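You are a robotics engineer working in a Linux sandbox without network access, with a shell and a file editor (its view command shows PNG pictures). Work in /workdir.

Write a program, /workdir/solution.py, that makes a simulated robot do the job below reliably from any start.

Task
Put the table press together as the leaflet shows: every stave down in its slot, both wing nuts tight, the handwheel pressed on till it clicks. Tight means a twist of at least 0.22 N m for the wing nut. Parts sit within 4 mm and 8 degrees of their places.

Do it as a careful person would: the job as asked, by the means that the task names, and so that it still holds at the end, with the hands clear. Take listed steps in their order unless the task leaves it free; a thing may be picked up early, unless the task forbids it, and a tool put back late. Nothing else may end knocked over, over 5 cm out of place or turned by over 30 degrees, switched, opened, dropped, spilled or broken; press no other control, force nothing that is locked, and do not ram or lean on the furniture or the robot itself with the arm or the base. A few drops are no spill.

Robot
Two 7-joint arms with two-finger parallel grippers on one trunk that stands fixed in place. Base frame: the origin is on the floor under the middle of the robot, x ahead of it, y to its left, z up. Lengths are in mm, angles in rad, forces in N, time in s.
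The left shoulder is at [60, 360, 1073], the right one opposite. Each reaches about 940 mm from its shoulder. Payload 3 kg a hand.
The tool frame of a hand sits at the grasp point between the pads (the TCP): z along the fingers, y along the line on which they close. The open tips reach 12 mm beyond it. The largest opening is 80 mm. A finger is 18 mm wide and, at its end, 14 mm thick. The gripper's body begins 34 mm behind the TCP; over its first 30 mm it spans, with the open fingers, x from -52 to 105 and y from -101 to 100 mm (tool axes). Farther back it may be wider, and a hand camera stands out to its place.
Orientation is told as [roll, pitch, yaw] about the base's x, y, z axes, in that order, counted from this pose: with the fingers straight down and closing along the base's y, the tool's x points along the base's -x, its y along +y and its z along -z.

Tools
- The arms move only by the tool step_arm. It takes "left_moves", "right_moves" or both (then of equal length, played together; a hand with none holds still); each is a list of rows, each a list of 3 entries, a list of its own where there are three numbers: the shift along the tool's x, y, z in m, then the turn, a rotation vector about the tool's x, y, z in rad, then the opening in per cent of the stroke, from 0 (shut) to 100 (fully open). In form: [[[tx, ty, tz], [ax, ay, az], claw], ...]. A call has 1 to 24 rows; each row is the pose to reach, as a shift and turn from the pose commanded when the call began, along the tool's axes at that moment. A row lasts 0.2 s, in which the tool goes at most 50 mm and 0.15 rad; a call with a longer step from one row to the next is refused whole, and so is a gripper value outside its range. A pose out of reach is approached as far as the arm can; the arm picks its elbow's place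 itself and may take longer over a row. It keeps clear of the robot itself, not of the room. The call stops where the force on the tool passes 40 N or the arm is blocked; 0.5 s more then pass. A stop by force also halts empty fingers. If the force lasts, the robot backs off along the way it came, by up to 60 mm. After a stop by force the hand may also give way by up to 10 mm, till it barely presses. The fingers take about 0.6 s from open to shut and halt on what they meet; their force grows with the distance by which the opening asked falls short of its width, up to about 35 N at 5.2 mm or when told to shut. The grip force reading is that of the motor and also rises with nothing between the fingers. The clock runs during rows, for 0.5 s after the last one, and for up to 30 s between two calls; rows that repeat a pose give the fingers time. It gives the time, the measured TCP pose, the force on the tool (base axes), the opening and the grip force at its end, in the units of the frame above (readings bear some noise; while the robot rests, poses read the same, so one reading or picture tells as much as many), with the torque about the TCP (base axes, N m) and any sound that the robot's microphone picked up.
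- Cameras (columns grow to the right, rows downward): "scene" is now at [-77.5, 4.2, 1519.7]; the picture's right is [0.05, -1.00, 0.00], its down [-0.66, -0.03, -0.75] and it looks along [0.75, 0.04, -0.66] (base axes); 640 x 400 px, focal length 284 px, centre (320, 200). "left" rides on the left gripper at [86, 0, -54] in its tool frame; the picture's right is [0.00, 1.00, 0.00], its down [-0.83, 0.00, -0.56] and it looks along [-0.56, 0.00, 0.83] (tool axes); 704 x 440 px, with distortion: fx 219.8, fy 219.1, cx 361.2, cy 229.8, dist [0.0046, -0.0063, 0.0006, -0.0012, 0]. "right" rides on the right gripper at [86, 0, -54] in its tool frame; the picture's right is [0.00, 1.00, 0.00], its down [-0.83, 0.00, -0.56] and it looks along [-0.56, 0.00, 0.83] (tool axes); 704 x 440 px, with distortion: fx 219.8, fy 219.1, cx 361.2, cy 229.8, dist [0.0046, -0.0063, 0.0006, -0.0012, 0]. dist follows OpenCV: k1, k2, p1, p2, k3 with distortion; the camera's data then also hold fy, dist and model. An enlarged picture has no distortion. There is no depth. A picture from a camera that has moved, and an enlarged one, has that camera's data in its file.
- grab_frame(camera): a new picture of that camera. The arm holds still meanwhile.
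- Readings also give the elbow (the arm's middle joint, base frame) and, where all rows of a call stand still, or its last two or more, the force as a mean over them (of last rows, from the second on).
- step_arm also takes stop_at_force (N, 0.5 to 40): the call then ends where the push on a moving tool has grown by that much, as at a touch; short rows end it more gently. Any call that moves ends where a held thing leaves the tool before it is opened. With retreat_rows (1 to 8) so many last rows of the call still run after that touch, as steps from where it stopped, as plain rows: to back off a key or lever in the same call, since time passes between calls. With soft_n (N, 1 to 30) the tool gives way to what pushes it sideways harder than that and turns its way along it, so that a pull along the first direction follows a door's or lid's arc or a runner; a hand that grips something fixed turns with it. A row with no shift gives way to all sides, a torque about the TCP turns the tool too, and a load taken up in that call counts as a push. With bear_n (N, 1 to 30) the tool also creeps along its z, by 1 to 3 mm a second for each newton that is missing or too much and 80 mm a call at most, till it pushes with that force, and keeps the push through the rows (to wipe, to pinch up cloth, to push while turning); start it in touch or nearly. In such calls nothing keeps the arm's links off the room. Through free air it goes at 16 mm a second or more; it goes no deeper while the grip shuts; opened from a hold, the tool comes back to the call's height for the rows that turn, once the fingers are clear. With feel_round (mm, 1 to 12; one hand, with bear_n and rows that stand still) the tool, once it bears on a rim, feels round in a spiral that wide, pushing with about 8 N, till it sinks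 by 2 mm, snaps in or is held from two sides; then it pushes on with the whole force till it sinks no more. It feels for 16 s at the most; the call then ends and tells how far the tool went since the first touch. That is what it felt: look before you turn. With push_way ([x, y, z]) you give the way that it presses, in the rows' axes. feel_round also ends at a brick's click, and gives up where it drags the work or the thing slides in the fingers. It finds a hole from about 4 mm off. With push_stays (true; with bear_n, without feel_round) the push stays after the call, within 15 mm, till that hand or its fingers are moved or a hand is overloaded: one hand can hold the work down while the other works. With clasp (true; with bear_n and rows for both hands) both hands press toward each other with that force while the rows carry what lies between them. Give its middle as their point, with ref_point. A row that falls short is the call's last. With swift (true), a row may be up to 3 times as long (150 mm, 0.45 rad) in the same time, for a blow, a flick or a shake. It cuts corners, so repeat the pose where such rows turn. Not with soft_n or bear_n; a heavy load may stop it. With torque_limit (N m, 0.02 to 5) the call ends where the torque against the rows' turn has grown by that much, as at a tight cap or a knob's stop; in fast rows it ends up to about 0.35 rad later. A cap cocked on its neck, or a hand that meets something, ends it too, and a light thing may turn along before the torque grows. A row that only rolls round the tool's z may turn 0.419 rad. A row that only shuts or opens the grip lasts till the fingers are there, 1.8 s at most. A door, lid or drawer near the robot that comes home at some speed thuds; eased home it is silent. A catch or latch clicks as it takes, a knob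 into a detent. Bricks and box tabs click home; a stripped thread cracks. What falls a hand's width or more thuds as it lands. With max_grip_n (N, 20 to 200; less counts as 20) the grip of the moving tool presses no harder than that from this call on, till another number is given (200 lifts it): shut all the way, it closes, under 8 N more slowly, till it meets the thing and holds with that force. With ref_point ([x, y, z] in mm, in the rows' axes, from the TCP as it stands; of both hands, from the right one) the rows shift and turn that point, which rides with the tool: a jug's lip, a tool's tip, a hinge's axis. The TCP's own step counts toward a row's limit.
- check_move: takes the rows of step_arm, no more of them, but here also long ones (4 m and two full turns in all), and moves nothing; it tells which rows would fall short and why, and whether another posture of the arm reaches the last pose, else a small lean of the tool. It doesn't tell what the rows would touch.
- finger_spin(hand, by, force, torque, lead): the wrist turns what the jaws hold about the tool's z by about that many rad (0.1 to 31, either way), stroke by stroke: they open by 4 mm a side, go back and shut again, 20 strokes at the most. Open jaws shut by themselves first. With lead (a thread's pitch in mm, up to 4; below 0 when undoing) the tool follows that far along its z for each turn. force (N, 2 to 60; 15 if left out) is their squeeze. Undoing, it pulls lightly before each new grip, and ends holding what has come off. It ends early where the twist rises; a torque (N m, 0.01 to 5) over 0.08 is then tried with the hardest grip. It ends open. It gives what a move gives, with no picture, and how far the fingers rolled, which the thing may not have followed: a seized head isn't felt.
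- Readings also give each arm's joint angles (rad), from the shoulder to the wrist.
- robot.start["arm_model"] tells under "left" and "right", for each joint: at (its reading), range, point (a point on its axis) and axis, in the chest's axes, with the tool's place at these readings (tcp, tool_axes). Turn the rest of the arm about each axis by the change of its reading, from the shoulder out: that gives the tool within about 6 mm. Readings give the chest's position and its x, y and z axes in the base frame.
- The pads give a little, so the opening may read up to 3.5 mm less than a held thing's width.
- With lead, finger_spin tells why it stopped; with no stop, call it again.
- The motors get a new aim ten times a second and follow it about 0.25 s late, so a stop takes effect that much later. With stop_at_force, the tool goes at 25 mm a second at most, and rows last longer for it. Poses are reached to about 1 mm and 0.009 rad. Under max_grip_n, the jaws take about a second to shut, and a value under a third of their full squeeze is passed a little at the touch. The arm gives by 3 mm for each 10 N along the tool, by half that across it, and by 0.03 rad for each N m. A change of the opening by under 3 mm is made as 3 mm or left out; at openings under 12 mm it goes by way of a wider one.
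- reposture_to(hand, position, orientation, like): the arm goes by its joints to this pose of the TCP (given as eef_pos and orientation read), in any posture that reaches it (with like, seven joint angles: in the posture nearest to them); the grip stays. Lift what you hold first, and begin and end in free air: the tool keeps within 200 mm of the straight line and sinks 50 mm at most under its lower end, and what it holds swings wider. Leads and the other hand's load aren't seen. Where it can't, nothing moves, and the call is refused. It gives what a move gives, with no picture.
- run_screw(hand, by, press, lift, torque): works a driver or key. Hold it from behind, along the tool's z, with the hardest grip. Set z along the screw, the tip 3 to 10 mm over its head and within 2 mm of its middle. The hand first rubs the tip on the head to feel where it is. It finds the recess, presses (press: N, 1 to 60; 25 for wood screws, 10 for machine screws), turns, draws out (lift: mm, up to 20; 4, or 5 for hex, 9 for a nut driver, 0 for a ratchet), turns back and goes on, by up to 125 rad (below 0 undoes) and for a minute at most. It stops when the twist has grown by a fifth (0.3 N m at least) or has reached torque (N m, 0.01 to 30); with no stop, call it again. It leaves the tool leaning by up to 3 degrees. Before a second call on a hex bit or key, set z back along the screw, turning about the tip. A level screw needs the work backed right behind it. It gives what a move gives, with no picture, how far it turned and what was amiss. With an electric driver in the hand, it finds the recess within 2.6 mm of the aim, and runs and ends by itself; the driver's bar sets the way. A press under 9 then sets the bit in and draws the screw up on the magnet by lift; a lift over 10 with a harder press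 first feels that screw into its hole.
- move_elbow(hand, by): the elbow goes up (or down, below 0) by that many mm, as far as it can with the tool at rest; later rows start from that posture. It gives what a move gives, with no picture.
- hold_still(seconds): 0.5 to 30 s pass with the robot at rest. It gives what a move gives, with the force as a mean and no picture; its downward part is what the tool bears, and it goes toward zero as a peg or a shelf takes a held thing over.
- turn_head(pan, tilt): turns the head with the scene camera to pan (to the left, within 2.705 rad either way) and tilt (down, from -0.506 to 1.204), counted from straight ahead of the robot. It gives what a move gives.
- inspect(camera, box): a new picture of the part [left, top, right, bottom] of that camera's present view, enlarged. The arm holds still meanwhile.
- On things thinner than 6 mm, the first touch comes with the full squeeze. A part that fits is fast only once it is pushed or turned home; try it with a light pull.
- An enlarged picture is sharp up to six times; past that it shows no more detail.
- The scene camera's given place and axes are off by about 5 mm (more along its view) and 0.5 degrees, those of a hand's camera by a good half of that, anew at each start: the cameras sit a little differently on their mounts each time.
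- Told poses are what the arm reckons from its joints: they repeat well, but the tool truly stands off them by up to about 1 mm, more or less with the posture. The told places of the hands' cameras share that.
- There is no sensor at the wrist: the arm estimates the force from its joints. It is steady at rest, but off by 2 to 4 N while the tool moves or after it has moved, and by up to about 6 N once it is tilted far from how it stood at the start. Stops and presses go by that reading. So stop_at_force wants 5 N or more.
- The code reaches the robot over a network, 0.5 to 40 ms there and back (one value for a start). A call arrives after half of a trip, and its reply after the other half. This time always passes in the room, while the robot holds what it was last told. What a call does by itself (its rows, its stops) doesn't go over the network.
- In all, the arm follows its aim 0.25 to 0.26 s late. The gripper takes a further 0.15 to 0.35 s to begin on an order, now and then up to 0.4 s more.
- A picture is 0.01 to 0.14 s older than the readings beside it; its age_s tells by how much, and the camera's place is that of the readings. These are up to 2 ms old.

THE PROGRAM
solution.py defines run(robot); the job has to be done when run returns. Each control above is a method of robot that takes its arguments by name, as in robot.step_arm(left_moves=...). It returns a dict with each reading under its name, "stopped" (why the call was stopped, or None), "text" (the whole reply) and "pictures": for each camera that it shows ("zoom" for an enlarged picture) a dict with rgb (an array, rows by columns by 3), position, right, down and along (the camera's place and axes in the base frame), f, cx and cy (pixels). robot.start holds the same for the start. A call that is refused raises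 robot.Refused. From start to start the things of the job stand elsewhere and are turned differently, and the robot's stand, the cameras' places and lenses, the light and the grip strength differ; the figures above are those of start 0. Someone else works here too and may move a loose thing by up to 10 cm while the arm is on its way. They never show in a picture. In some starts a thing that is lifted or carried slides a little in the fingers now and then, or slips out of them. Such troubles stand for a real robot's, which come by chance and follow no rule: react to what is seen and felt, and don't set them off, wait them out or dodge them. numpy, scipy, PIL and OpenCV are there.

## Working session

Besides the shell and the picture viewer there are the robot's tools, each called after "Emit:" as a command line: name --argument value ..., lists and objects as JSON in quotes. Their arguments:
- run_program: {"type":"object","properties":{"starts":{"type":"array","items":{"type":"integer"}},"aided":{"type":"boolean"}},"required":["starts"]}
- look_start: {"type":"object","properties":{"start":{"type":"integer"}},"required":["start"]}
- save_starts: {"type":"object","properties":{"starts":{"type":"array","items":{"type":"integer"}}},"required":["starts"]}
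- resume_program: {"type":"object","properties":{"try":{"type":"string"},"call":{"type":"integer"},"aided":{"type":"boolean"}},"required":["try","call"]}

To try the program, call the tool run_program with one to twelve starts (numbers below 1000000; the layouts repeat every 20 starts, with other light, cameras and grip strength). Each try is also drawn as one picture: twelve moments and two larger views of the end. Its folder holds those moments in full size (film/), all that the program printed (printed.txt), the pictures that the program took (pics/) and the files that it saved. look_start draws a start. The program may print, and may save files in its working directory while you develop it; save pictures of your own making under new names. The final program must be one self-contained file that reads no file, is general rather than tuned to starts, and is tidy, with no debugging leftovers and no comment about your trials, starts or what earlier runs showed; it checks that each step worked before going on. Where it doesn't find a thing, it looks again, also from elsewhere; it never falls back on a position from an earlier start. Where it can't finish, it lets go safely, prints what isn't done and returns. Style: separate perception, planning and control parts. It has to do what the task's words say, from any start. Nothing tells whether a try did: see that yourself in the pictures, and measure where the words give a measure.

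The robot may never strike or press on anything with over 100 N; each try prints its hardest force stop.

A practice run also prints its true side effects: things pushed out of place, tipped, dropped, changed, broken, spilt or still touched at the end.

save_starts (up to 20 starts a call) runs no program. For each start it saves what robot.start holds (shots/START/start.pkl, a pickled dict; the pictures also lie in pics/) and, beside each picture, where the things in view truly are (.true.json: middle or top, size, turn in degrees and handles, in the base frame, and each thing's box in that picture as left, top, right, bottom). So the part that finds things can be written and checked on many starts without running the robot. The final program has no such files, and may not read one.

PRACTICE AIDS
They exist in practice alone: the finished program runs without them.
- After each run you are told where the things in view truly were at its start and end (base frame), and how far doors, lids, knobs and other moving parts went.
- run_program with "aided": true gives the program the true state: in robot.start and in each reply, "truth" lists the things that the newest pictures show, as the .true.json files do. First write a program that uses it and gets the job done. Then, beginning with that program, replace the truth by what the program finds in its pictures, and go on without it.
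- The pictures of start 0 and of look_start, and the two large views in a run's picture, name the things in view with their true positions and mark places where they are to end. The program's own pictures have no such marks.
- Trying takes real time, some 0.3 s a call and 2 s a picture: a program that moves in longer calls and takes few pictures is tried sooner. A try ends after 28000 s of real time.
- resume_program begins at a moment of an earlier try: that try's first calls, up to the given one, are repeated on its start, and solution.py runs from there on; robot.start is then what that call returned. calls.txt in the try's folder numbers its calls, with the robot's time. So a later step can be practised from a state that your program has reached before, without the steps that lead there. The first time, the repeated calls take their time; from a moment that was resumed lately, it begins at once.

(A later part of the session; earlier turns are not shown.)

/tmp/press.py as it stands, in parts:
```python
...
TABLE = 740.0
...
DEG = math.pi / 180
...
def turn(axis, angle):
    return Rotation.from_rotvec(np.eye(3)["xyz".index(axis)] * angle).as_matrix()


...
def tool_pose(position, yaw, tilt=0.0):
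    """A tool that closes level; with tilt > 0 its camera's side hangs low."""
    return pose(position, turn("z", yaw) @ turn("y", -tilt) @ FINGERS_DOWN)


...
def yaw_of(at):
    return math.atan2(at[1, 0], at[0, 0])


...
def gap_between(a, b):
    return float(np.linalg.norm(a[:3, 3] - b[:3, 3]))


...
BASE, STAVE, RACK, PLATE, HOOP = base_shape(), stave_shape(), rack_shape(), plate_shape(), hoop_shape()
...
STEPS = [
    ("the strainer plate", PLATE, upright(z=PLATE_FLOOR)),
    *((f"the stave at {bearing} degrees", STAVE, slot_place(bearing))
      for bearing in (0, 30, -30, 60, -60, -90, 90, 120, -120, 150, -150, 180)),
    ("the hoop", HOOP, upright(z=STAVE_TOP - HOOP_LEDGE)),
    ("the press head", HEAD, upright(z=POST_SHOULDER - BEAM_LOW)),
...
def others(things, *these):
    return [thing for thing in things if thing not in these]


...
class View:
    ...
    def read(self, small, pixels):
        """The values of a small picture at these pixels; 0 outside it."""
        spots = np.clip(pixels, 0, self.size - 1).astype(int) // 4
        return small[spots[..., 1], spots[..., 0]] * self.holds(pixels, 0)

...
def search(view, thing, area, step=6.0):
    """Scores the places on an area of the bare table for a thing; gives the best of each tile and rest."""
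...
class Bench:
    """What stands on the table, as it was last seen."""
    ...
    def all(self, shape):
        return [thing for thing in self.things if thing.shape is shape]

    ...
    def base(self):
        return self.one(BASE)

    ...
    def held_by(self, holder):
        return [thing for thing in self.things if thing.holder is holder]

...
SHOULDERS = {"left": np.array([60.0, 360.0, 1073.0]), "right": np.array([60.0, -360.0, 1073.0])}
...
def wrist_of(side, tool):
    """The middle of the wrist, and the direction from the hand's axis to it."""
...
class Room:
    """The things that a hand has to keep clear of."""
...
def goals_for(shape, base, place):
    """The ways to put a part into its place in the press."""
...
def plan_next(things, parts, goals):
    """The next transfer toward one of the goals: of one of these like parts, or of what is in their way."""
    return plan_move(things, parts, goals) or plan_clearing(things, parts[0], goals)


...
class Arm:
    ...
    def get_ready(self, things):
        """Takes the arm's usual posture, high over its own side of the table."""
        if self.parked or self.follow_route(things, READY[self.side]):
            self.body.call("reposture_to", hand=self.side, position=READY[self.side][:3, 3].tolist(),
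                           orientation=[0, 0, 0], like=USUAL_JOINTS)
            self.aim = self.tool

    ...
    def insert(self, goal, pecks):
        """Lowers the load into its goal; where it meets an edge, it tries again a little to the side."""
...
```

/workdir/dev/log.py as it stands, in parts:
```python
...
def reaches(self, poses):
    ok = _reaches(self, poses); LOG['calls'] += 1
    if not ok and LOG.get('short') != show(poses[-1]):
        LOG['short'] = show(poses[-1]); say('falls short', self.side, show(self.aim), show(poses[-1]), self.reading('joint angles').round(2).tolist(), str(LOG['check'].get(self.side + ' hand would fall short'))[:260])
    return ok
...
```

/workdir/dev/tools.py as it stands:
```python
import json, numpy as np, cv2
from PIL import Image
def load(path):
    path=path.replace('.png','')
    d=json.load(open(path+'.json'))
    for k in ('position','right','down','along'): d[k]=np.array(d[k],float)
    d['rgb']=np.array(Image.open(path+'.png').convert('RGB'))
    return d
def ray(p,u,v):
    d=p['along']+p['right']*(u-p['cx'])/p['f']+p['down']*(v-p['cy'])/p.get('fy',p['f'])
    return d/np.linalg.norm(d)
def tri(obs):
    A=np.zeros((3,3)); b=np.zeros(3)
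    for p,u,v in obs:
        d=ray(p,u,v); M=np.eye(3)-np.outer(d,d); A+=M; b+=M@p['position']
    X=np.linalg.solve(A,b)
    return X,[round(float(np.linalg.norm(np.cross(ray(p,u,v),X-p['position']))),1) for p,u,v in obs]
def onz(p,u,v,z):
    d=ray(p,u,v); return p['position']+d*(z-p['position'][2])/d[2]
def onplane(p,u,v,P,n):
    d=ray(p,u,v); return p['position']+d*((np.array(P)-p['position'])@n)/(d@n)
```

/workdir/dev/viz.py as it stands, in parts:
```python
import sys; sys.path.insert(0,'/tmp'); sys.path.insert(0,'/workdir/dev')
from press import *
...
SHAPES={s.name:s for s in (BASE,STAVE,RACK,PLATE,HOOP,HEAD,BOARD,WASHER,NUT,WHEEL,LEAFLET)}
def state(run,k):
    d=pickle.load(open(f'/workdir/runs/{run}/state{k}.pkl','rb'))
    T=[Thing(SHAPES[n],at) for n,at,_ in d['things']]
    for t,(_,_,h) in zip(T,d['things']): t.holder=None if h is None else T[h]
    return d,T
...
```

Emit:
resume_program --try "031_start102" --call 188 --aided true

```text
start 102: the program ran to its end; ended at 355 s after 11 calls; force stops 0; side effects: none; picture: runs/033_start102/film.png
truly, at the start (base frame, mm): strainer plate middle [768.0, 515.0, 754.0], turned 134.0 degrees; hoop middle [893.0, 301.0, 755.0], turned -143.0 degrees; press head middle [846.0, -248.0, 797.0], turned -93.0 degrees; stave middle [602.0, 388.0, 798.0], turned -92.0 degrees; stave middle [601.0, 342.0, 798.0], turned -92.0 degrees; stave middle [600.0, 296.0, 798.0], turned -92.0 degrees; stave middle [599.0, 250.0, 798.0], turned -92.0 degrees; stave middle [648.0, 387.0, 798.0], turned -92.0 degrees; stave middle [647.0, 341.0, 798.0], turned -92.0 degrees; stave middle [646.0, 295.0, 798.0], turned -92.0 degrees; stave middle [645.0, 249.0, 798.0], turned -92.0 degrees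; stave middle [694.0, 385.0, 798.0], turned -92.0 degrees; stave middle [693.0, 339.0, 798.0], turned -92.0 degrees; stave middle [692.0, 293.0, 798.0], turned -92.0 degrees; stave middle [691.0, 247.0, 798.0], turned -92.0 degrees; washer middle [621.0, -192.0, 762.0], turned -86.0 degrees
truly, at the end (base frame, mm): strainer plate middle [790.0, 50.0, 797.0], turned 104.0 degrees; hoop middle [893.0, 301.0, 755.0], turned -143.0 degrees; press head middle [846.0, -248.0, 797.0], turned -93.0 degrees; stave middle [603.0, 388.0, 798.0], turned -92.0 degrees; stave middle [601.0, 342.0, 798.0], turned -92.0 degrees; stave middle [600.0, 296.0, 798.0], turned -92.0 degrees; stave middle [822.0, 104.0, 825.0], turned -120.0 degrees; stave middle [649.0, 387.0, 798.0], turned -92.0 degrees; stave middle [647.0, 341.0, 798.0], turned -92.0 degrees; stave middle [821.0, -4.0, 825.0], turned -59.0 degrees; stave middle [844.0, 81.0, 825.0], turned -149.0 degrees; stave middle [695.0, 385.0, 798.0], turned -92.0 degrees; stave middle [693.0, 339.0, 798.0], turned -92.0 degrees; stave middle [844.0, 18.0, 825.0], turned 150.0 degrees; stave middle [853.0, 50.0, 825.0], turned 180.0 degrees; washer middle [621.0, -192.0, 762.0], turned -86.0 degrees
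................................................................................................................................................................................................................................................................................................................................................................................................................................................................................................................................................................................................................................................................................................................................................................................................................................................................................................................................................................................................................................................................................................................................................................................................................................................................................................................................................................................................................................................................................................................................................................................................................................................................................................................................................................................................................................................................................................................................................................................................................................................................................................................................................................................................................................................................................................................................................................................................................................................................................................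...................................................................................................
```

```bash
cd /workdir && head -14 runs/033_start102/printed.txt | cut -c1-900
```

```text
[188] === 6 the stave at -90 degrees clock=None real=0
[188] plan left stave at [599.9 296.1] h77 tilt 60 lean 0 cost 33 34s
[188] travel [807.2  10.3 977.7]r[-161.6    4.9 -148.2] [557.4 297.1 886.1]r[-179.8  -60.    -1.8] [0.4, 0.85, 0.04, 1.12, 0.11, 0.86, 0.9]
[188]     check_move 14 {'stopped': None, 'every row is in reach': ''} | aim [807.2  10.3 977.7]r[-161.6    4.9 -148.2] | TEXT every row is in reach
[189]     step_arm 18 {'stopped': None} | aim [807.2  10.3 977.7]r[-161.6    4.9 -148.2] | TEXT clock: 345.8 / left_eef_pos: [646.6, 194.1, 919.2] / left_orientation: [0.757, 0.098, -1.805] / left_wrist_force: [0.9, -0.8, 0.2] / left_torque: [0.15, 0.15, 0.02] / left_gripper_width: 20.5 / left_grip_force: 0.0 / left_joint angles: [1.14, 0.625, -1.054, 2.313, -0.829, -
[190]     step_arm 10 {'stopped': None, 'left hand out of reach, approached as far as the arm can': 'row 3 (row 3: joint 6 at its end (1 is at the shoulder); short by 5.0 mm and 0.035 rad)'} | aim [646.6 194.7 918.8]r[136.4  -5.7  76.5] | TEXT clock: 347.0 / left_eef_pos: [622.8, 221.7, 910.6] / left_orientation: [0.763, 0.387, -2.044] / left_wrist_force: [1.5, -1.0, -1.1] / left_torque: [0.22, 0.08, 0.05] / left_gripper_width: 20.5 / left_grip_force: 0.0 / left_joint angles: [0.974, 0.49, -0.754, 2.512, -0.159, 
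[191]    play l 28 [55.1 73.5 46.2]r[  8.6  -9.  -57.9]  F [ 1.5 -1.  -1.1] [0.97, 0.49, -0.75, 2.51, -0.16, -0.57, -1.61]
[192]   see rack d[-0.2  0.1 -0.2]r[-0.   0.   0.1] s=0.74 n=332
[192]     step_arm 13 {'stopped': None, 'left hand out of reach, approached as far as the arm can': 'row 1 (row 1: joint 6 at its end (1 is at the shoulder); short by 5.0 mm and 0.052 rad)'} | aim [622.8 221.7 910.6]r[136.3 -22.2  62.9] | TEXT clock: 348.5 / left_eef_pos: [622.9, 224.1, 909.4] / left_orientation: [0.754, 0.416, -2.063] / left_wrist_force: [0.8, -0.2, 0.2] / left_torque: [0.14, 0.11, 0.02] / left_gripper_width: 20.5 / left_grip_force: 0.1 / left_joint angles: [0.836, 0.445, -0.576, 2.517, 0.003, -
[193]    play l 13 [54.2 71.2  1.8]r[  8.4  -8.8 -55.9]  F [ 0.8 -0.2  0.2] [0.84, 0.44, -0.58, 2.52, 0.0, -0.57, -1.82]
[194]   see rack d[0.2 0.4 0.2]r[-0.  -0.  -0.1] s=0.78 n=352
[194]     step_arm 24 {'stopped': None, 'left hand out of reach, approached as far as the arm can': 'row 4 (row 4: joint 6 at its end (1 is at the shoulder); short by 4.0 mm and 0.017 rad)'} | aim [622.9 224.1 909.4]r[136.8 -23.8  61.8] | TEXT clock: 350.4 / left_eef_pos: [622.4, 225.7, 908.3] / left_orientation: [0.738, 0.437, -2.086] / left_wrist_force: [0.3, -0.4, -0.3] / left_torque: [0.13, -0.01, -0.05] / left_gripper_width: 20.5 / left_grip_force: 0.0 / left_joint angles: [0.845, 0.449, -0.588, 2.519, -0.00
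[195]     step_arm 24 {'stopped': None, 'left hand out of reach, approached as far as the arm can': 'row 4 (row 4: joint 6 at its end (1 is at the shoulder); short by 4.0 mm and 0.017 rad)'} | aim [613.9 248.4 880.3]r[141.8 -38.7  47.9] | TEXT clock: 351.7 / left_eef_pos: [621.7, 226.9, 906.2] / left_orientation: [0.724, 0.464, -2.108] / left_wrist_force: [0.8, -2.4, -0.1] / left_torque: [0.34, 0.1, 0.11] / left_gripper_width: 20.5 / left_grip_force: 0.1 / left_joint angles: [0.864, 0.459, -0.606, 2.52, 0.005, -0
[196]     step_arm 23 {'stopped': None, 'left hand out of reach, approached as far as the arm can': 'row 4 (row 4: joint 6 at its end (1 is at the shoulder); short by 4.0 mm and 0.017 rad)'} | aim [604.9 272.8 851.3]r[154.9 -52.   28.2] | TEXT clock: 353.1 / left_eef_pos: [619.8, 227.3, 904.0] / left_orientation: [0.696, 0.496, -2.143] / left_wrist_force: [1.0, 0.1, -1.0] / left_torque: [0.12, 0.03, -0.11] / left_gripper_width: 20.5 / left_grip_force: 0.1 / left_joint angles: [0.929, 0.478, -0.674, 2.524, -0.026,
```

```bash
cd /workdir && cat > /tmp/w1.py <<'EOF'
import sys,re; sys.path.insert(0,'/workdir/dev')
from viz import *
def bend(side,tool):
    w=wrist_of(side,tool)[0]-SHOULDERS[side]; d=np.linalg.norm(w)
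    pitch=math.asin(-w[2]/d)+math.acos(min((392.7**2+d*d-326.6**2)/(2*392.7*d),1))+12.1*DEG
    z=(turn('z',-math.atan2(w[1],w[0]))@tool[:3,2])@turn('y',pitch)
    return d,math.degrees(math.acos(z[0])),math.degrees(math.atan2(abs(z[1]),-z[2]))
rows=[]
for d in sorted(glob.glob('/workdir/runs/02[7-9]*')+glob.glob('/workdir/runs/03[01]*')):
    try: T=state(d.split('/')[-1],0)[1]
    except Exception: continue
    rack=[t for t in T if t.shape is RACK][0]; L=open(d+'/printed.txt').read().split('\n')
    for i,l in enumerate(L):
        m=re.search(r'plan (left|right) stave at \[ *([-\d.]+) +([-\d.]+) *\] h(\d+) tilt (\d+) lean 0 cost \d+ \d',l)
        if m and int(m[5])>=45:
            tool=tool_pose((float(m[2]),float(m[3]),TABLE+8+int(m[4])),yaw_of(rack.at),-int(m[5])*DEG)
            if tool[0,2]<0: tool=tool_pose(tool[:3,3],yaw_of(rack.at),int(m[5])*DEG)
            nxt=[]
            for x in L[i+1:i+30]:
                if '===' in x or 'plan ' in x: break
                if 'SETBACK' in x or 'falls short' in x or 'reposture' in x: nxt.append(x.split('] ')[1].strip()[:16].replace('SETBACK the','!'))
            rows.append((bend(m[1],tool),d[-11:],m[1][0],m[2],m[3],m[5],nxt[:4]))
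for b,*r in sorted(rows,key=lambda r:-r[0][2])[:48]: print('d%.0f bend%.0f az%.0f'%b,*r)
print(len(rows))
for side,y in (('left',162),('left',-162),('left',38),('right',-162)):
    print(side,y,'d%.0f bend%.0f az%.0f'%bend(side,tool_pose((790,y,TABLE+112),0,60*DEG) if tool_pose((0,0,0),0,60*DEG)[0,2]>0 else tool_pose((790,y,TABLE+112),0,-60*DEG)))
EOF
python3 /tmp/w1.py
```

```text
d387 bend66 az180 31_start102 l 600.4 343.3 60 ['! fing', 'reposture right ', 'reposture left [']
d387 bend66 az180 31_start102 l 600.5 343.2 60 ['! fing']
d387 bend66 az180 31_start102 l 600.4 343.1 60 ['! fing', 'reposture right ', 'reposture left [']
d387 bend66 az180 31_start102 l 600.3 342.9 60 ['! fing', 'reposture right ', 'reposture left [', 'reposture right ']
d383 bend66 az180 /027_start2 l 601.7 343.1 60 ['! left']
d383 bend66 az180 /027_start2 l 601.7 343.1 60 ['! left']
d383 bend66 az180 /027_start2 l 601.7 343.1 60 ['! left']
d383 bend66 az180 /027_start2 l 601.7 343.1 60 ['! left']
d383 bend66 az180 /027_start2 l 601.7 343.1 60 ['! left']
d389 bend66 az180 31_start102 l 603. 341.8 60 ['reposture left [', '! fing', 'reposture right ', 'reposture left [']
d386 bend66 az180 /030_start2 l 600.2 342.4 60 ['! fing', 'reposture right ', 'reposture left [']
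d386 bend66 az180 /030_start2 l 600.1 342.4 60 ['! fing', 'reposture right ', 'reposture left [']
d386 bend66 az180 /030_start2 l 600.2 342.3 60 ['! fing']
d386 bend66 az180 /030_start2 l 600.1 342.3 60 ['! fing', 'reposture right ', 'reposture left [']
d389 bend66 az180 /030_start2 l 603. 341.7 60 ['reposture left [', '! fing', 'reposture right ', 'reposture left [']
d390 bend64 az179 /027_start4 l 609.8 386.9 60 ['! left']
d390 bend64 az179 /027_start4 l 609.8 386.9 60 ['! left']
d390 bend64 az179 /027_start4 l 609.8 386.9 60 ['! left']
d390 bend64 az179 /027_start4 l 609.8 386.9 60 ['! left']
d390 bend64 az179 /027_start4 l 609.8 386.9 60 ['! left']
d395 bend65 az179 31_start104 l 610.7 385.9 60 []
d466 bend53 az178 /027_start5 l 669.2 169.9 60 []
d393 bend64 az178 029_start15 l 611.3 301.9 60 []
d470 bend53 az178 31_start105 l 681. 213. 60 ['reposture left [']
d394 bend64 az178 029_start15 l 614.7 348.5 60 []
d384 bend67 az178 31_start110 l 597.7 339.2 60 ['reposture left [']
d379 bend66 az177 027_start10 l 596.9 340.1 60 ['! left']
d379 bend66 az177 027_start10 l 596.9 340.1 60 ['! left']
d396 bend65 az177 31_start104 l 607.8 431.5 60 ['reposture left [']
d378 bend66 az177 027_start10 l 596.2 331.8 60 ['! left']
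d378 bend66 az177 027_start10 l 596.2 331.8 60 ['! left']
d378 bend66 az177 027_start10 l 596.2 331.8 60 ['! left']
d409 bend61 az176 /029_start0 l 633.5 368.9 60 []
d388 bend66 az176 31_start102 l 599.9 296.1 60 ['! fing']
d388 bend66 az176 31_start102 l 600. 295.7 60 ['! stav']
d388 bend66 az176 /030_start2 l 600. 296.2 60 ['reposture left [']
d409 bend62 az173 31_start101 l 629.7 364.2 60 []
d405 bend61 az173 /027_start1 l 630.6 364.9 60 []
d410 bend60 az171 /029_start0 l 636.2 322.6 60 []
d412 bend60 az168 31_start101 l 634.5 318.2 60 ['! fing']
d413 bend60 az168 31_start101 l 635.9 318.3 60 ['reposture left [']
d408 bend60 az168 /027_start1 l 635.4 318.9 60 []
d387 bend64 az167 030_start17 l 608.1 360.8 60 []
d383 bend63 az167 029_start17 l 608.7 359.1 60 []
d513 bend46 az161 /030_start6 r 634.5 23.4 60 []
d391 bend61 az161 029_start17 l 618.3 314.6 60 []
d394 bend61 az161 030_start17 l 617.5 314.4 60 ['! fing']
d395 bend61 az161 030_start17 l 618.9 314.5 60 ['reposture left [', '! fing']
98
left 162 d565 bend36 az156
left -162 d708 bend34 az85
left 38 d605 bend33 az136
right -162 d565 bend36 az156
```

```bash
cd /workdir && cat > /tmp/p5.py <<'EOF'
import sys; sys.path.insert(0,'/workdir/dev')
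from viz import *
import cProfile,pstats
d,T=state(sys.argv[1],int(sys.argv[2])); b=Bench(); b.things=T; base=b.base
_,shape,place=STEPS[int(sys.argv[2])]
parts=sorted(others(b.all(shape),*b.held_by(base)),key=lambda p:gap_between(p.at,base.at))
print(len(Room(T).balls),{s.name:len(s.balls) for s in SHAPES.values()})
p=cProfile.Profile(); t0=time.time()
if len(sys.argv)>3: p.enable()
t=plan_next(T,parts,goals_for(shape,base,place)); p.disable()
print(t.side,t.start[:3,3],t.goal.at[:3,3],t.cost,time.time()-t0)
if len(sys.argv)>3: pstats.Stats(p).sort_stats('tottime').print_stats(12)
EOF
OMP_NUM_THREADS=1 python3 /tmp/p5.py 031_start102 6 p | grep -v '^$' | cut -c1-170
grep -h "=== \|plan \|end clock" runs/031_start103/printed.txt | awk '/plan/{t=$NF; sub("s","",t); s+=t} END{print "plan total",s; print}'
```

```text
3699 {'base': 1013, 'stave': 60, 'rack': 217, 'strainer plate': 167, 'hoop': 366, 'press head': 416, 'board': 92, 'washer': 27, 'wing nut': 49, 'handwheel': 136, 'leaflet
left [599.86 296.05 746.6 ] [790.03 -12.14 772.41] 33.26395187887346 37.872623682022095
         11468951 function calls (11405645 primitive calls) in 37.872 seconds
   Ordered by: internal time
   List reduced from 185 to 12 due to restriction <12>
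   ncalls  tottime  percall  cumtime  percall filename:lineno(function)
    34966    5.795    0.000   10.409    0.000 /tmp/press.py:176(_beyond_solids)
    34998    4.834    0.000   28.567    0.001 /tmp/press.py:1112(clearance)
   560786    4.477    0.000    4.477    0.000 {method 'reduce' of 'numpy.ufunc' objects}
    70363    1.990    0.000    1.990    0.000 /tmp/press.py:62(carry)
    34966    1.843    0.000    4.592    0.000 /tmp/press.py:170(_in_solids)
    13962    1.672    0.000    3.910    0.000 /tmp/press.py:1056(parts)
   182116    1.586    0.000    3.452    0.000 /tmp/press.py:1033(wrist_of)
   139864    1.420    0.000    1.420    0.000 /tmp/press.py:172(<genexpr>)
    34966    1.373    0.000   13.593    0.000 /tmp/press.py:185(distance)
plan total 534
[661] end clock=1073.5 real=1875
```

```bash
cd /workdir && awk '/=== 19 /{f=1} f' runs/031_start105/printed.txt | head -24 | cut -c1-200; python3 - <<'EOF'
import pickle
H=pickle.load(open('/workdir/runs/031_start105/held.pkl','rb'))
for h in H[-5:]: print(h['call'],h['found'][:3,3].round(1),[(t['name'],t['centre']) for t in h['truth'] if t['name'] in('handwheel','press head')])
EOF
ls runs/031_start105/film | tail -4
```

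```text
[844] === 19 the handwheel clock=1331.5 real=2090
[844] plan right handwheel at [ 864.7 -210.3] h28 tilt 25 lean 0 cost 14 0s
[847]   see handwheel d[-0.4 -0.2 -0. ]r[-0.  0.  0.] s=0.93 n=132
[849]   see handwheel d[-0.1  0.2  0.2]r[-0.  -0.   0.1] s=0.92 n=127
[851]   shut w= 25.2 F [ 1.  -1.4  3. ]
[856]   held handwheel d[ 0.6 -0.7  0.5]r[ -0.3   0.2 -15. ] s=0.80 n=98 
[859]   held handwheel d[-0.2  0.   0. ]r[-0.1  0.1 -0.5] s=0.79 n=98 
[862]   held handwheel d[-0.2 -0.  -0.1]r[-0.2  0.1 -0.3] s=0.85 n=99 
[862]   see base d[ 0. -0. -0.]r[ 0.  0. -0.] s=0.04 n=10
[865]   sink True [ 1.2  0.  12. ]
[869]   sink True [ 1.3  0.1 11. ]
[873]   sink True [-2.7  1.3 14.3]
[877]   sink True [ 1.1 -0.1 11.1]
[881]   sink True [-1.4  0.3 14.3]
[887]   held handwheel d[0.9 0.2 0.3]r[ 0.6 -2.1 -0.3] s=0.84 n=96 
[890]   held handwheel d[-0.2 -0.1 -0.2]r[ 0.1 -0.1  0. ] s=0.82 n=97 
[890]   see base d[ 0.1 -0.  -0. ]r[ 0.  0. -0.] s=0.10 n=11
[893]   sink True [ 1.2 -0.3 10.6]
[897]   sink True [ 0.2  2.2 14.4]
[901]   sink True [-1.6 -1.4 14.4]
[905]   sink True [1.9 0.1 8.9]
[906]   sink True [2.3 0.3 8.9]
[907] STOP stopped in row 16 (right hand): the force on the tool changed by as mu snap F [-0.2 -2.9  1.2] p [ 841.2    0.6 1031.6] w 25.0
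[907]   sink True [2.3 0.4 7.3]
856 [ 8.4010e+02 -1.0000e+00  1.0437e+03] [('press head', [840.0, 1.0, 955.0])]
859 [ 838.8   -1.1 1042.4] [('press head', [840.0, 1.0, 955.0])]
862 [8.3900e+02 9.0000e-01 1.0197e+03] [('press head', [840.0, 1.0, 955.0])]
887 [ 840.2    1.1 1041.6] [('press head', [840.0, 1.0, 955.0])]
890 [ 839.2    0.  1020.4] [('press head', [840.0, 1.0, 955.0])]
08_896s.png
09_1047s.png
10_1226s.png
11_1419s.png
```

```bash
cd /workdir; ls; wc -l src/*.py; cat src/d_control.py
```

```text
dev
pics
runs
shots
solution.py
src
start0
   490 src/a_geometry.py
   527 src/b_perception.py
   621 src/c_planning.py
   300 src/d_control.py
   436 src/e_job.py
  2374 total


# =============================================================================
# Control: the arms, the grippers and the cameras
# =============================================================================

class Setback(Exception):
    """A step didn't go as planned."""


PARKS = {"left": tool_pose((420, 470, 1120), 0), "right": tool_pose((420, -470, 1120), 0)}
READY = {"left": tool_pose((620, 430, 1100), 0), "right": tool_pose((620, -430, 1100), 0)}
USUAL_JOINTS = [0.0, 0.1, 0.0, 1.7, 0.0, 1.4, 0.0]
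PECKS = 1.1 * np.array([
    [(0, 0), (1, 0), (-1, 0), (0, 1), (0, -1)],
    [(0, 0), (2, 0.7), (-2, -0.7), (2, -0.7), (-2, 0.7)],
    [(0, 2), (0, -2), (3.5, 0), (-3.5, 0), (0, 0)]])
CREEP, SLOW = 0.035, 0.1
FORK_OPENING, TWIST_WANTED = 23.0, 0.5


class Arm:
    """One arm with its gripper and its camera."""

    def __init__(self, body, side):
        self.body, self.side = body, side
        self.opening = 80.0
        self.mount = np.eye(4)
        self.load = None
        self.aim = self.tool

    def reading(self, name):
        return np.array(self.body.reply[f"{self.side}_{name}"])

    @property
    def tool(self):
        rotation = Rotation.from_euler("xyz", self.reading("orientation")).as_matrix() @ FINGERS_DOWN
        return pose(self.reading("eef_pos"), rotation)

    @property
    def width(self):
        return float(self.reading("gripper_width"))

    @property
    def downward(self):
        return (-UP @ self.aim[:3, :3]).tolist()

    @property
    def holding(self):
        return bool(self.load) and abs(self.width - self.load.width) < 3

    @property
    def parked(self):
        return gap_between(self.aim, PARKS[self.side]) < 20

    @property
    def contorted(self):
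        joints = self.reading("joint angles")
        return abs(joints[0]) > 1.5 or abs(joints[2]) > 1.7

    def twist_about(self, point):
        """The torque on the tool about the upright line through this point, in N m."""
        lever = (self.tool[:3, 3] - point) / 1000
        return float((self.reading("torque") + np.cross(lever, self.reading("wrist_force")))[2])

    def look(self, points, things):
        if self.load:
            self.load.thing.at = self.tool @ self.load.grip
        picture = self.body.zoom(self.side, self.tool @ CAMERA_IN_TOOL, points)
        return View(picture, self.mount, things + [Thing(fingers_shape(round(self.width)), self.tool)])

    def rows(self, poses):
        rows, turned = [], np.zeros(3)
        for step in inverse(self.aim) @ np.array(poses):
            short = Rotation.from_matrix(step[:3, :3]).as_rotvec()
            turned = min((short, short - 2 * math.pi * unit(short)), key=lambda way: np.linalg.norm(way - turned))
            rows.append([(step[:3, 3] / 1000).tolist(), turned.tolist(), self.opening / 0.8])
        return {f"{self.side}_moves": rows}

    def play(self, poses, **options):
        """Runs through the poses, a row each; gives the reason if it was stopped."""
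        while poses:
            count = next((k for k, p in enumerate(poses[:24]) if k and angle_between(self.aim, p) > 2.6), 24)
            rows, poses = poses[:count], poses[count:]
            reply = self.body.call("step_arm", **self.rows(rows), **options)
            self.aim = self.tool if reply["stopped"] else rows[-1]
            if self.load and not self.holding:
                raise Setback(f"the {self.load.thing.shape.name} slipped out of the fingers")
            if reply["stopped"]:
                return reply["stopped"]
        return None

    def reaches(self, poses):
        poses = poses[::-math.ceil(len(poses) / 24)][::-1]
        return f"{self.side} hand would fall short" not in self.body.ask("check_move", **self.rows(poses))

    def glide(self, *corners, pace=1.0, **options):
        return self.play(sampled(self.side, [self.aim, *corners], 48 * pace, 0.14 * pace), **options)

    def move(self, *corners, pace=1.0, **options):
        """A glide that is to meet nothing; the reckoned aim is then drawn toward where the tool is read to be."""
        if self.glide(*corners, pace=pace, **options):
            raise Setback(f"the {self.side} hand met something on its way")
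        tool = self.tool
        far = gap_between(tool, self.aim) > 1.6 or angle_between(tool, self.aim) > 0.013
        self.aim = between(self.side, self.aim, tool, [1.0 if far else 0.2])[0]

    def follow_route(self, things, end):
        """Goes to a pose by a way that is free of the things; tells whether there was one."""
        room = Room(others(things, self.load.thing) if self.load else things)
        for corners in room.routes(self.side, self.aim, end, max(self.opening, self.width), self.load):
            if self.reaches(sampled(self.side, [self.aim, *corners], 48, 0.14)):
                self.move(*corners)
                return True
        return False

    def get_ready(self, things):
        """Takes the arm's usual posture, high over its own side of the table."""
        if self.parked or self.follow_route(things, READY[self.side]):
            self.body.call("reposture_to", hand=self.side, position=READY[self.side][:3, 3].tolist(),
                           orientation=[0, 0, 0], like=USUAL_JOINTS)
            self.aim = self.tool

    def travel(self, things, end):
        if self.parked:
            self.get_ready(things)
        if not self.follow_route(things, end):
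            self.get_ready(things)
            if not self.follow_route(things, end):
                raise Setback(f"the {self.side} hand finds no free way")

    def bring(self, point, target):
        """Shifts the tool so that a point of its frame comes as near to the target as the motors allow."""
        self.play([shifted(self.tool, target - carry(self.tool, point))] * 2)

    def set_opening(self, opening, **options):
        self.opening = float(np.clip(opening, 0, 80))
        self.play([self.aim], **options)

    def grasp(self, thing, tool, grip):
        """Comes down around a part and shuts the fingers on it; if they land on it, they try a little to the side."""
        for aside in (0, 4.5, -4.5):
            aimed = tool @ upright(y=aside)
            if aside:
                self.move(raised(self.aim, 6), raised(aimed, (self.aim - aimed)[2, 3] + 6), pace=SLOW)
            if not self.glide(aimed, pace=SLOW, stop_at_force=12) or gap_between(self.tool, aimed) < 3.5:
                break
        else:
            raise Setback(f"the fingers met something beside the {thing.shape.name}")
        if aside:
            self.move(tool, pace=SLOW, stop_at_force=12)
        self.set_opening(0)
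        if abs(self.width - grip.width + 0.6) > 2.5:
            self.set_opening(grip.opening)
            raise Setback(f"the fingers missed the {thing.shape.name}")
        self.load = Load(thing, inverse(grip.tool), self.width, grip.opening)

    def release(self, opening=None):
        load, self.load = self.load, None
        load.thing.at = self.tool @ load.grip
        self.set_opening(opening or load.opening)

    def rise(self, height):
        """Goes straight up, as far as the arm can, gently at first."""
        self.glide(raised(self.aim, min(height, 15)), pace=0.2)
        self.glide(raised(self.aim, max(height - 15, 0)), pace=0.5)

    def sink(self, depth, force=8):
        """Creeps straight down until something pushes back; tells whether it did."""
        return bool(self.glide(raised(self.tool, -depth), pace=CREEP, stop_at_force=force))

    def wiggle(self, width):
        """Rocks the tool to and fro in all directions while it presses down lightly."""
        top = self.tool
        self.play([pose(top[:3, 3] + width * math.sin(k * math.pi / 4) * turn("z", k * math.pi / 12)[:, 0] - 2 * UP,
                        turn("z", 0.01 * width * math.sin(1.1 * k)) @ top[:3, :3]) for k in range(24)])

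    def height_over(self, goal):
        return (self.tool @ self.load.grip - goal.at)[2, 3]

    def insert(self, goal, pecks):
        """Lowers the load into its goal; where it meets an edge, it tries again a little to the side."""
        home = goal.at @ inverse(self.load.grip)
        across = unit(home[:3, 1] * (1, 1, 0))
        for peck in pecks:
            aside = peck @ (np.cross(across, UP), across) + (goal.entry + 3) * UP
            self.play([shifted(home, aside)] * 2)
            self.bring(self.load.grip[:3, 3], goal.at[:3, 3] + aside)
            self.sink(self.height_over(goal) + 7)
            if self.load.thing.shape is NUT and self.height_over(goal) > goal.slack / 2:
                self.play([self.aim] * 2, bear_n=8, feel_round=4, push_way=self.downward)
                self.aim = self.tool
            for width in (1.0, 1.6, 2.2):
                if goal.slack < self.height_over(goal) < goal.entry - 4:
                    self.wiggle(width)
                    self.sink(self.height_over(goal) + 7)
            if self.height_over(goal) <= max(goal.slack, goal.entry / 2):
                return True
            self.glide(raised(self.aim, max(goal.entry - self.height_over(goal), 0) + 3), pace=SLOW)
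        return False

    def push(self, tool, shift):
        """Shut fingertips come down behind a part and push it along the table."""
        self.glide(tool, pace=SLOW, stop_at_force=10)
        if gap_between(self.tool, tool) < 3.5:
            self.glide(shifted(self.aim, shift), pace=SLOW, stop_at_force=12)
            self.glide(shifted(self.aim, -5 * unit(shift)), pace=SLOW)
        self.rise(45)

    def press_till_click(self):
        clicks = self.body.clicks
        for force in (20, 28, 36):
            self.sink(30, force)
            if self.body.clicks > clicks:
                return True
        return False

    def crank(self, poses):
        """Shut fingers go round a wing nut and push it along, till it stops them twice at the same place."""
        self.move(poses[0], pace=SLOW, stop_at_force=10)
        done, stops = 0, [-math.inf]
        while done < len(poses) and (len(stops) < 2 or stops[-1] - stops[-2] > 2):
            rows = poses[done:done + 20]
            if self.play(rows, stop_at_force=11):
                stops.append(done + int(np.argmin([gap_between(self.tool, row) for row in rows])))
                done = max(stops[-1] - 3, 0)
                self.play(poses[done:stops[-1] + 1][::-1])
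            else:
                done += len(rows)
        self.move(raised(self.aim, 30), pace=0.3)

    def twist(self, poses, centre):
        """Open fingers turn both wings of a nut, step by step; tells whether the twist got high enough."""
        self.move(poses[0], pace=SLOW, stop_at_force=10)
        twists = [self.twist_about(centre)]
        for k in range(1, len(poses)):
            self.play([poses[k]] * 2)
            twists.append(self.twist_about(centre))
            spread = self.width - FORK_OPENING
            tight = spread > 4.2 or k > 5 and np.mean(twists[-2:]) - np.mean(twists[:4]) >= TWIST_WANTED
            if tight:
                break
        self.play(poses[max(k - 5, 0):k][::-1])
        self.move(raised(self.aim, 35), pace=0.3)
        return tight


class Body:
    """The robot, with its latest readings."""

    def __init__(self, robot):
        self.robot = robot
        self.reply = dict(robot.start)
        self.arms = {side: Arm(self, side) for side in SHOULDERS}
        self.lenses = dict(robot.start["pictures"])
        self.scene_mount = np.eye(4)
        self.clicks = 0

    def ask(self, name, **arguments):
        try:
            return getattr(self.robot, name)(**arguments)
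        except self.robot.Refused as refusal:
            raise Setback(f"{name} was refused ({refusal})") from refusal

    def call(self, name, **arguments):
        reply = self.ask(name, **arguments)
        self.reply.update(reply)
        self.clicks += bool(re.search("snap|click", str(reply.get("heard"))))
        return reply

    def use(self, side, things):
        """Gives that arm in a good posture, with the other one out of the way."""
        for arm in self.arms.values():
            if arm.side != side and not arm.parked:
                arm.travel(things, PARKS[arm.side])
        if side and self.arms[side].contorted:
            self.arms[side].get_ready(things)
        return self.arms.get(side)

    def align_scene_camera(self, seen, true):
        """Corrects the way the scene camera looks, given points as it saw them and as they truly are."""
        told = camera_pose(self.lenses["scene"])
        rays = [unit(carry(inverse(told), np.array(points))) for points in (true, seen)]
        self.scene_mount = pose(rotation=Rotation.align_vectors(*rays)[0].as_matrix()) @ self.scene_mount

    def look(self, points, things):
        picture = self.zoom("scene", camera_pose(self.lenses["scene"]), points)
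        return View(picture, self.scene_mount, things)

    def zoom(self, camera, at, points):
        """An enlarged picture that shows these points, from a camera that stands at this pose."""
        lens = self.lenses[camera]
        size = np.array(lens["rgb"].shape[1::-1], float)
        seen = carry(inverse(at), points)
        pixels = seen[:, :2] / np.maximum(seen[:, 2:], 20) * lens["f"] + (lens["cx"], lens["cy"])
        low, high = np.clip(pixels.min(0), 0, size), np.clip(pixels.max(0), 0, size)
        half = size / 2 * np.clip(((high - low) / size).max(), 1 / 6, 0.9)
        middle = np.clip((low + high) / 2, half, size - half)
        box = np.round(np.r_[middle - half, middle + half]).astype(int).tolist()
        return self.call("inspect", camera=camera, box=box)["pictures"]["zoom"]
```

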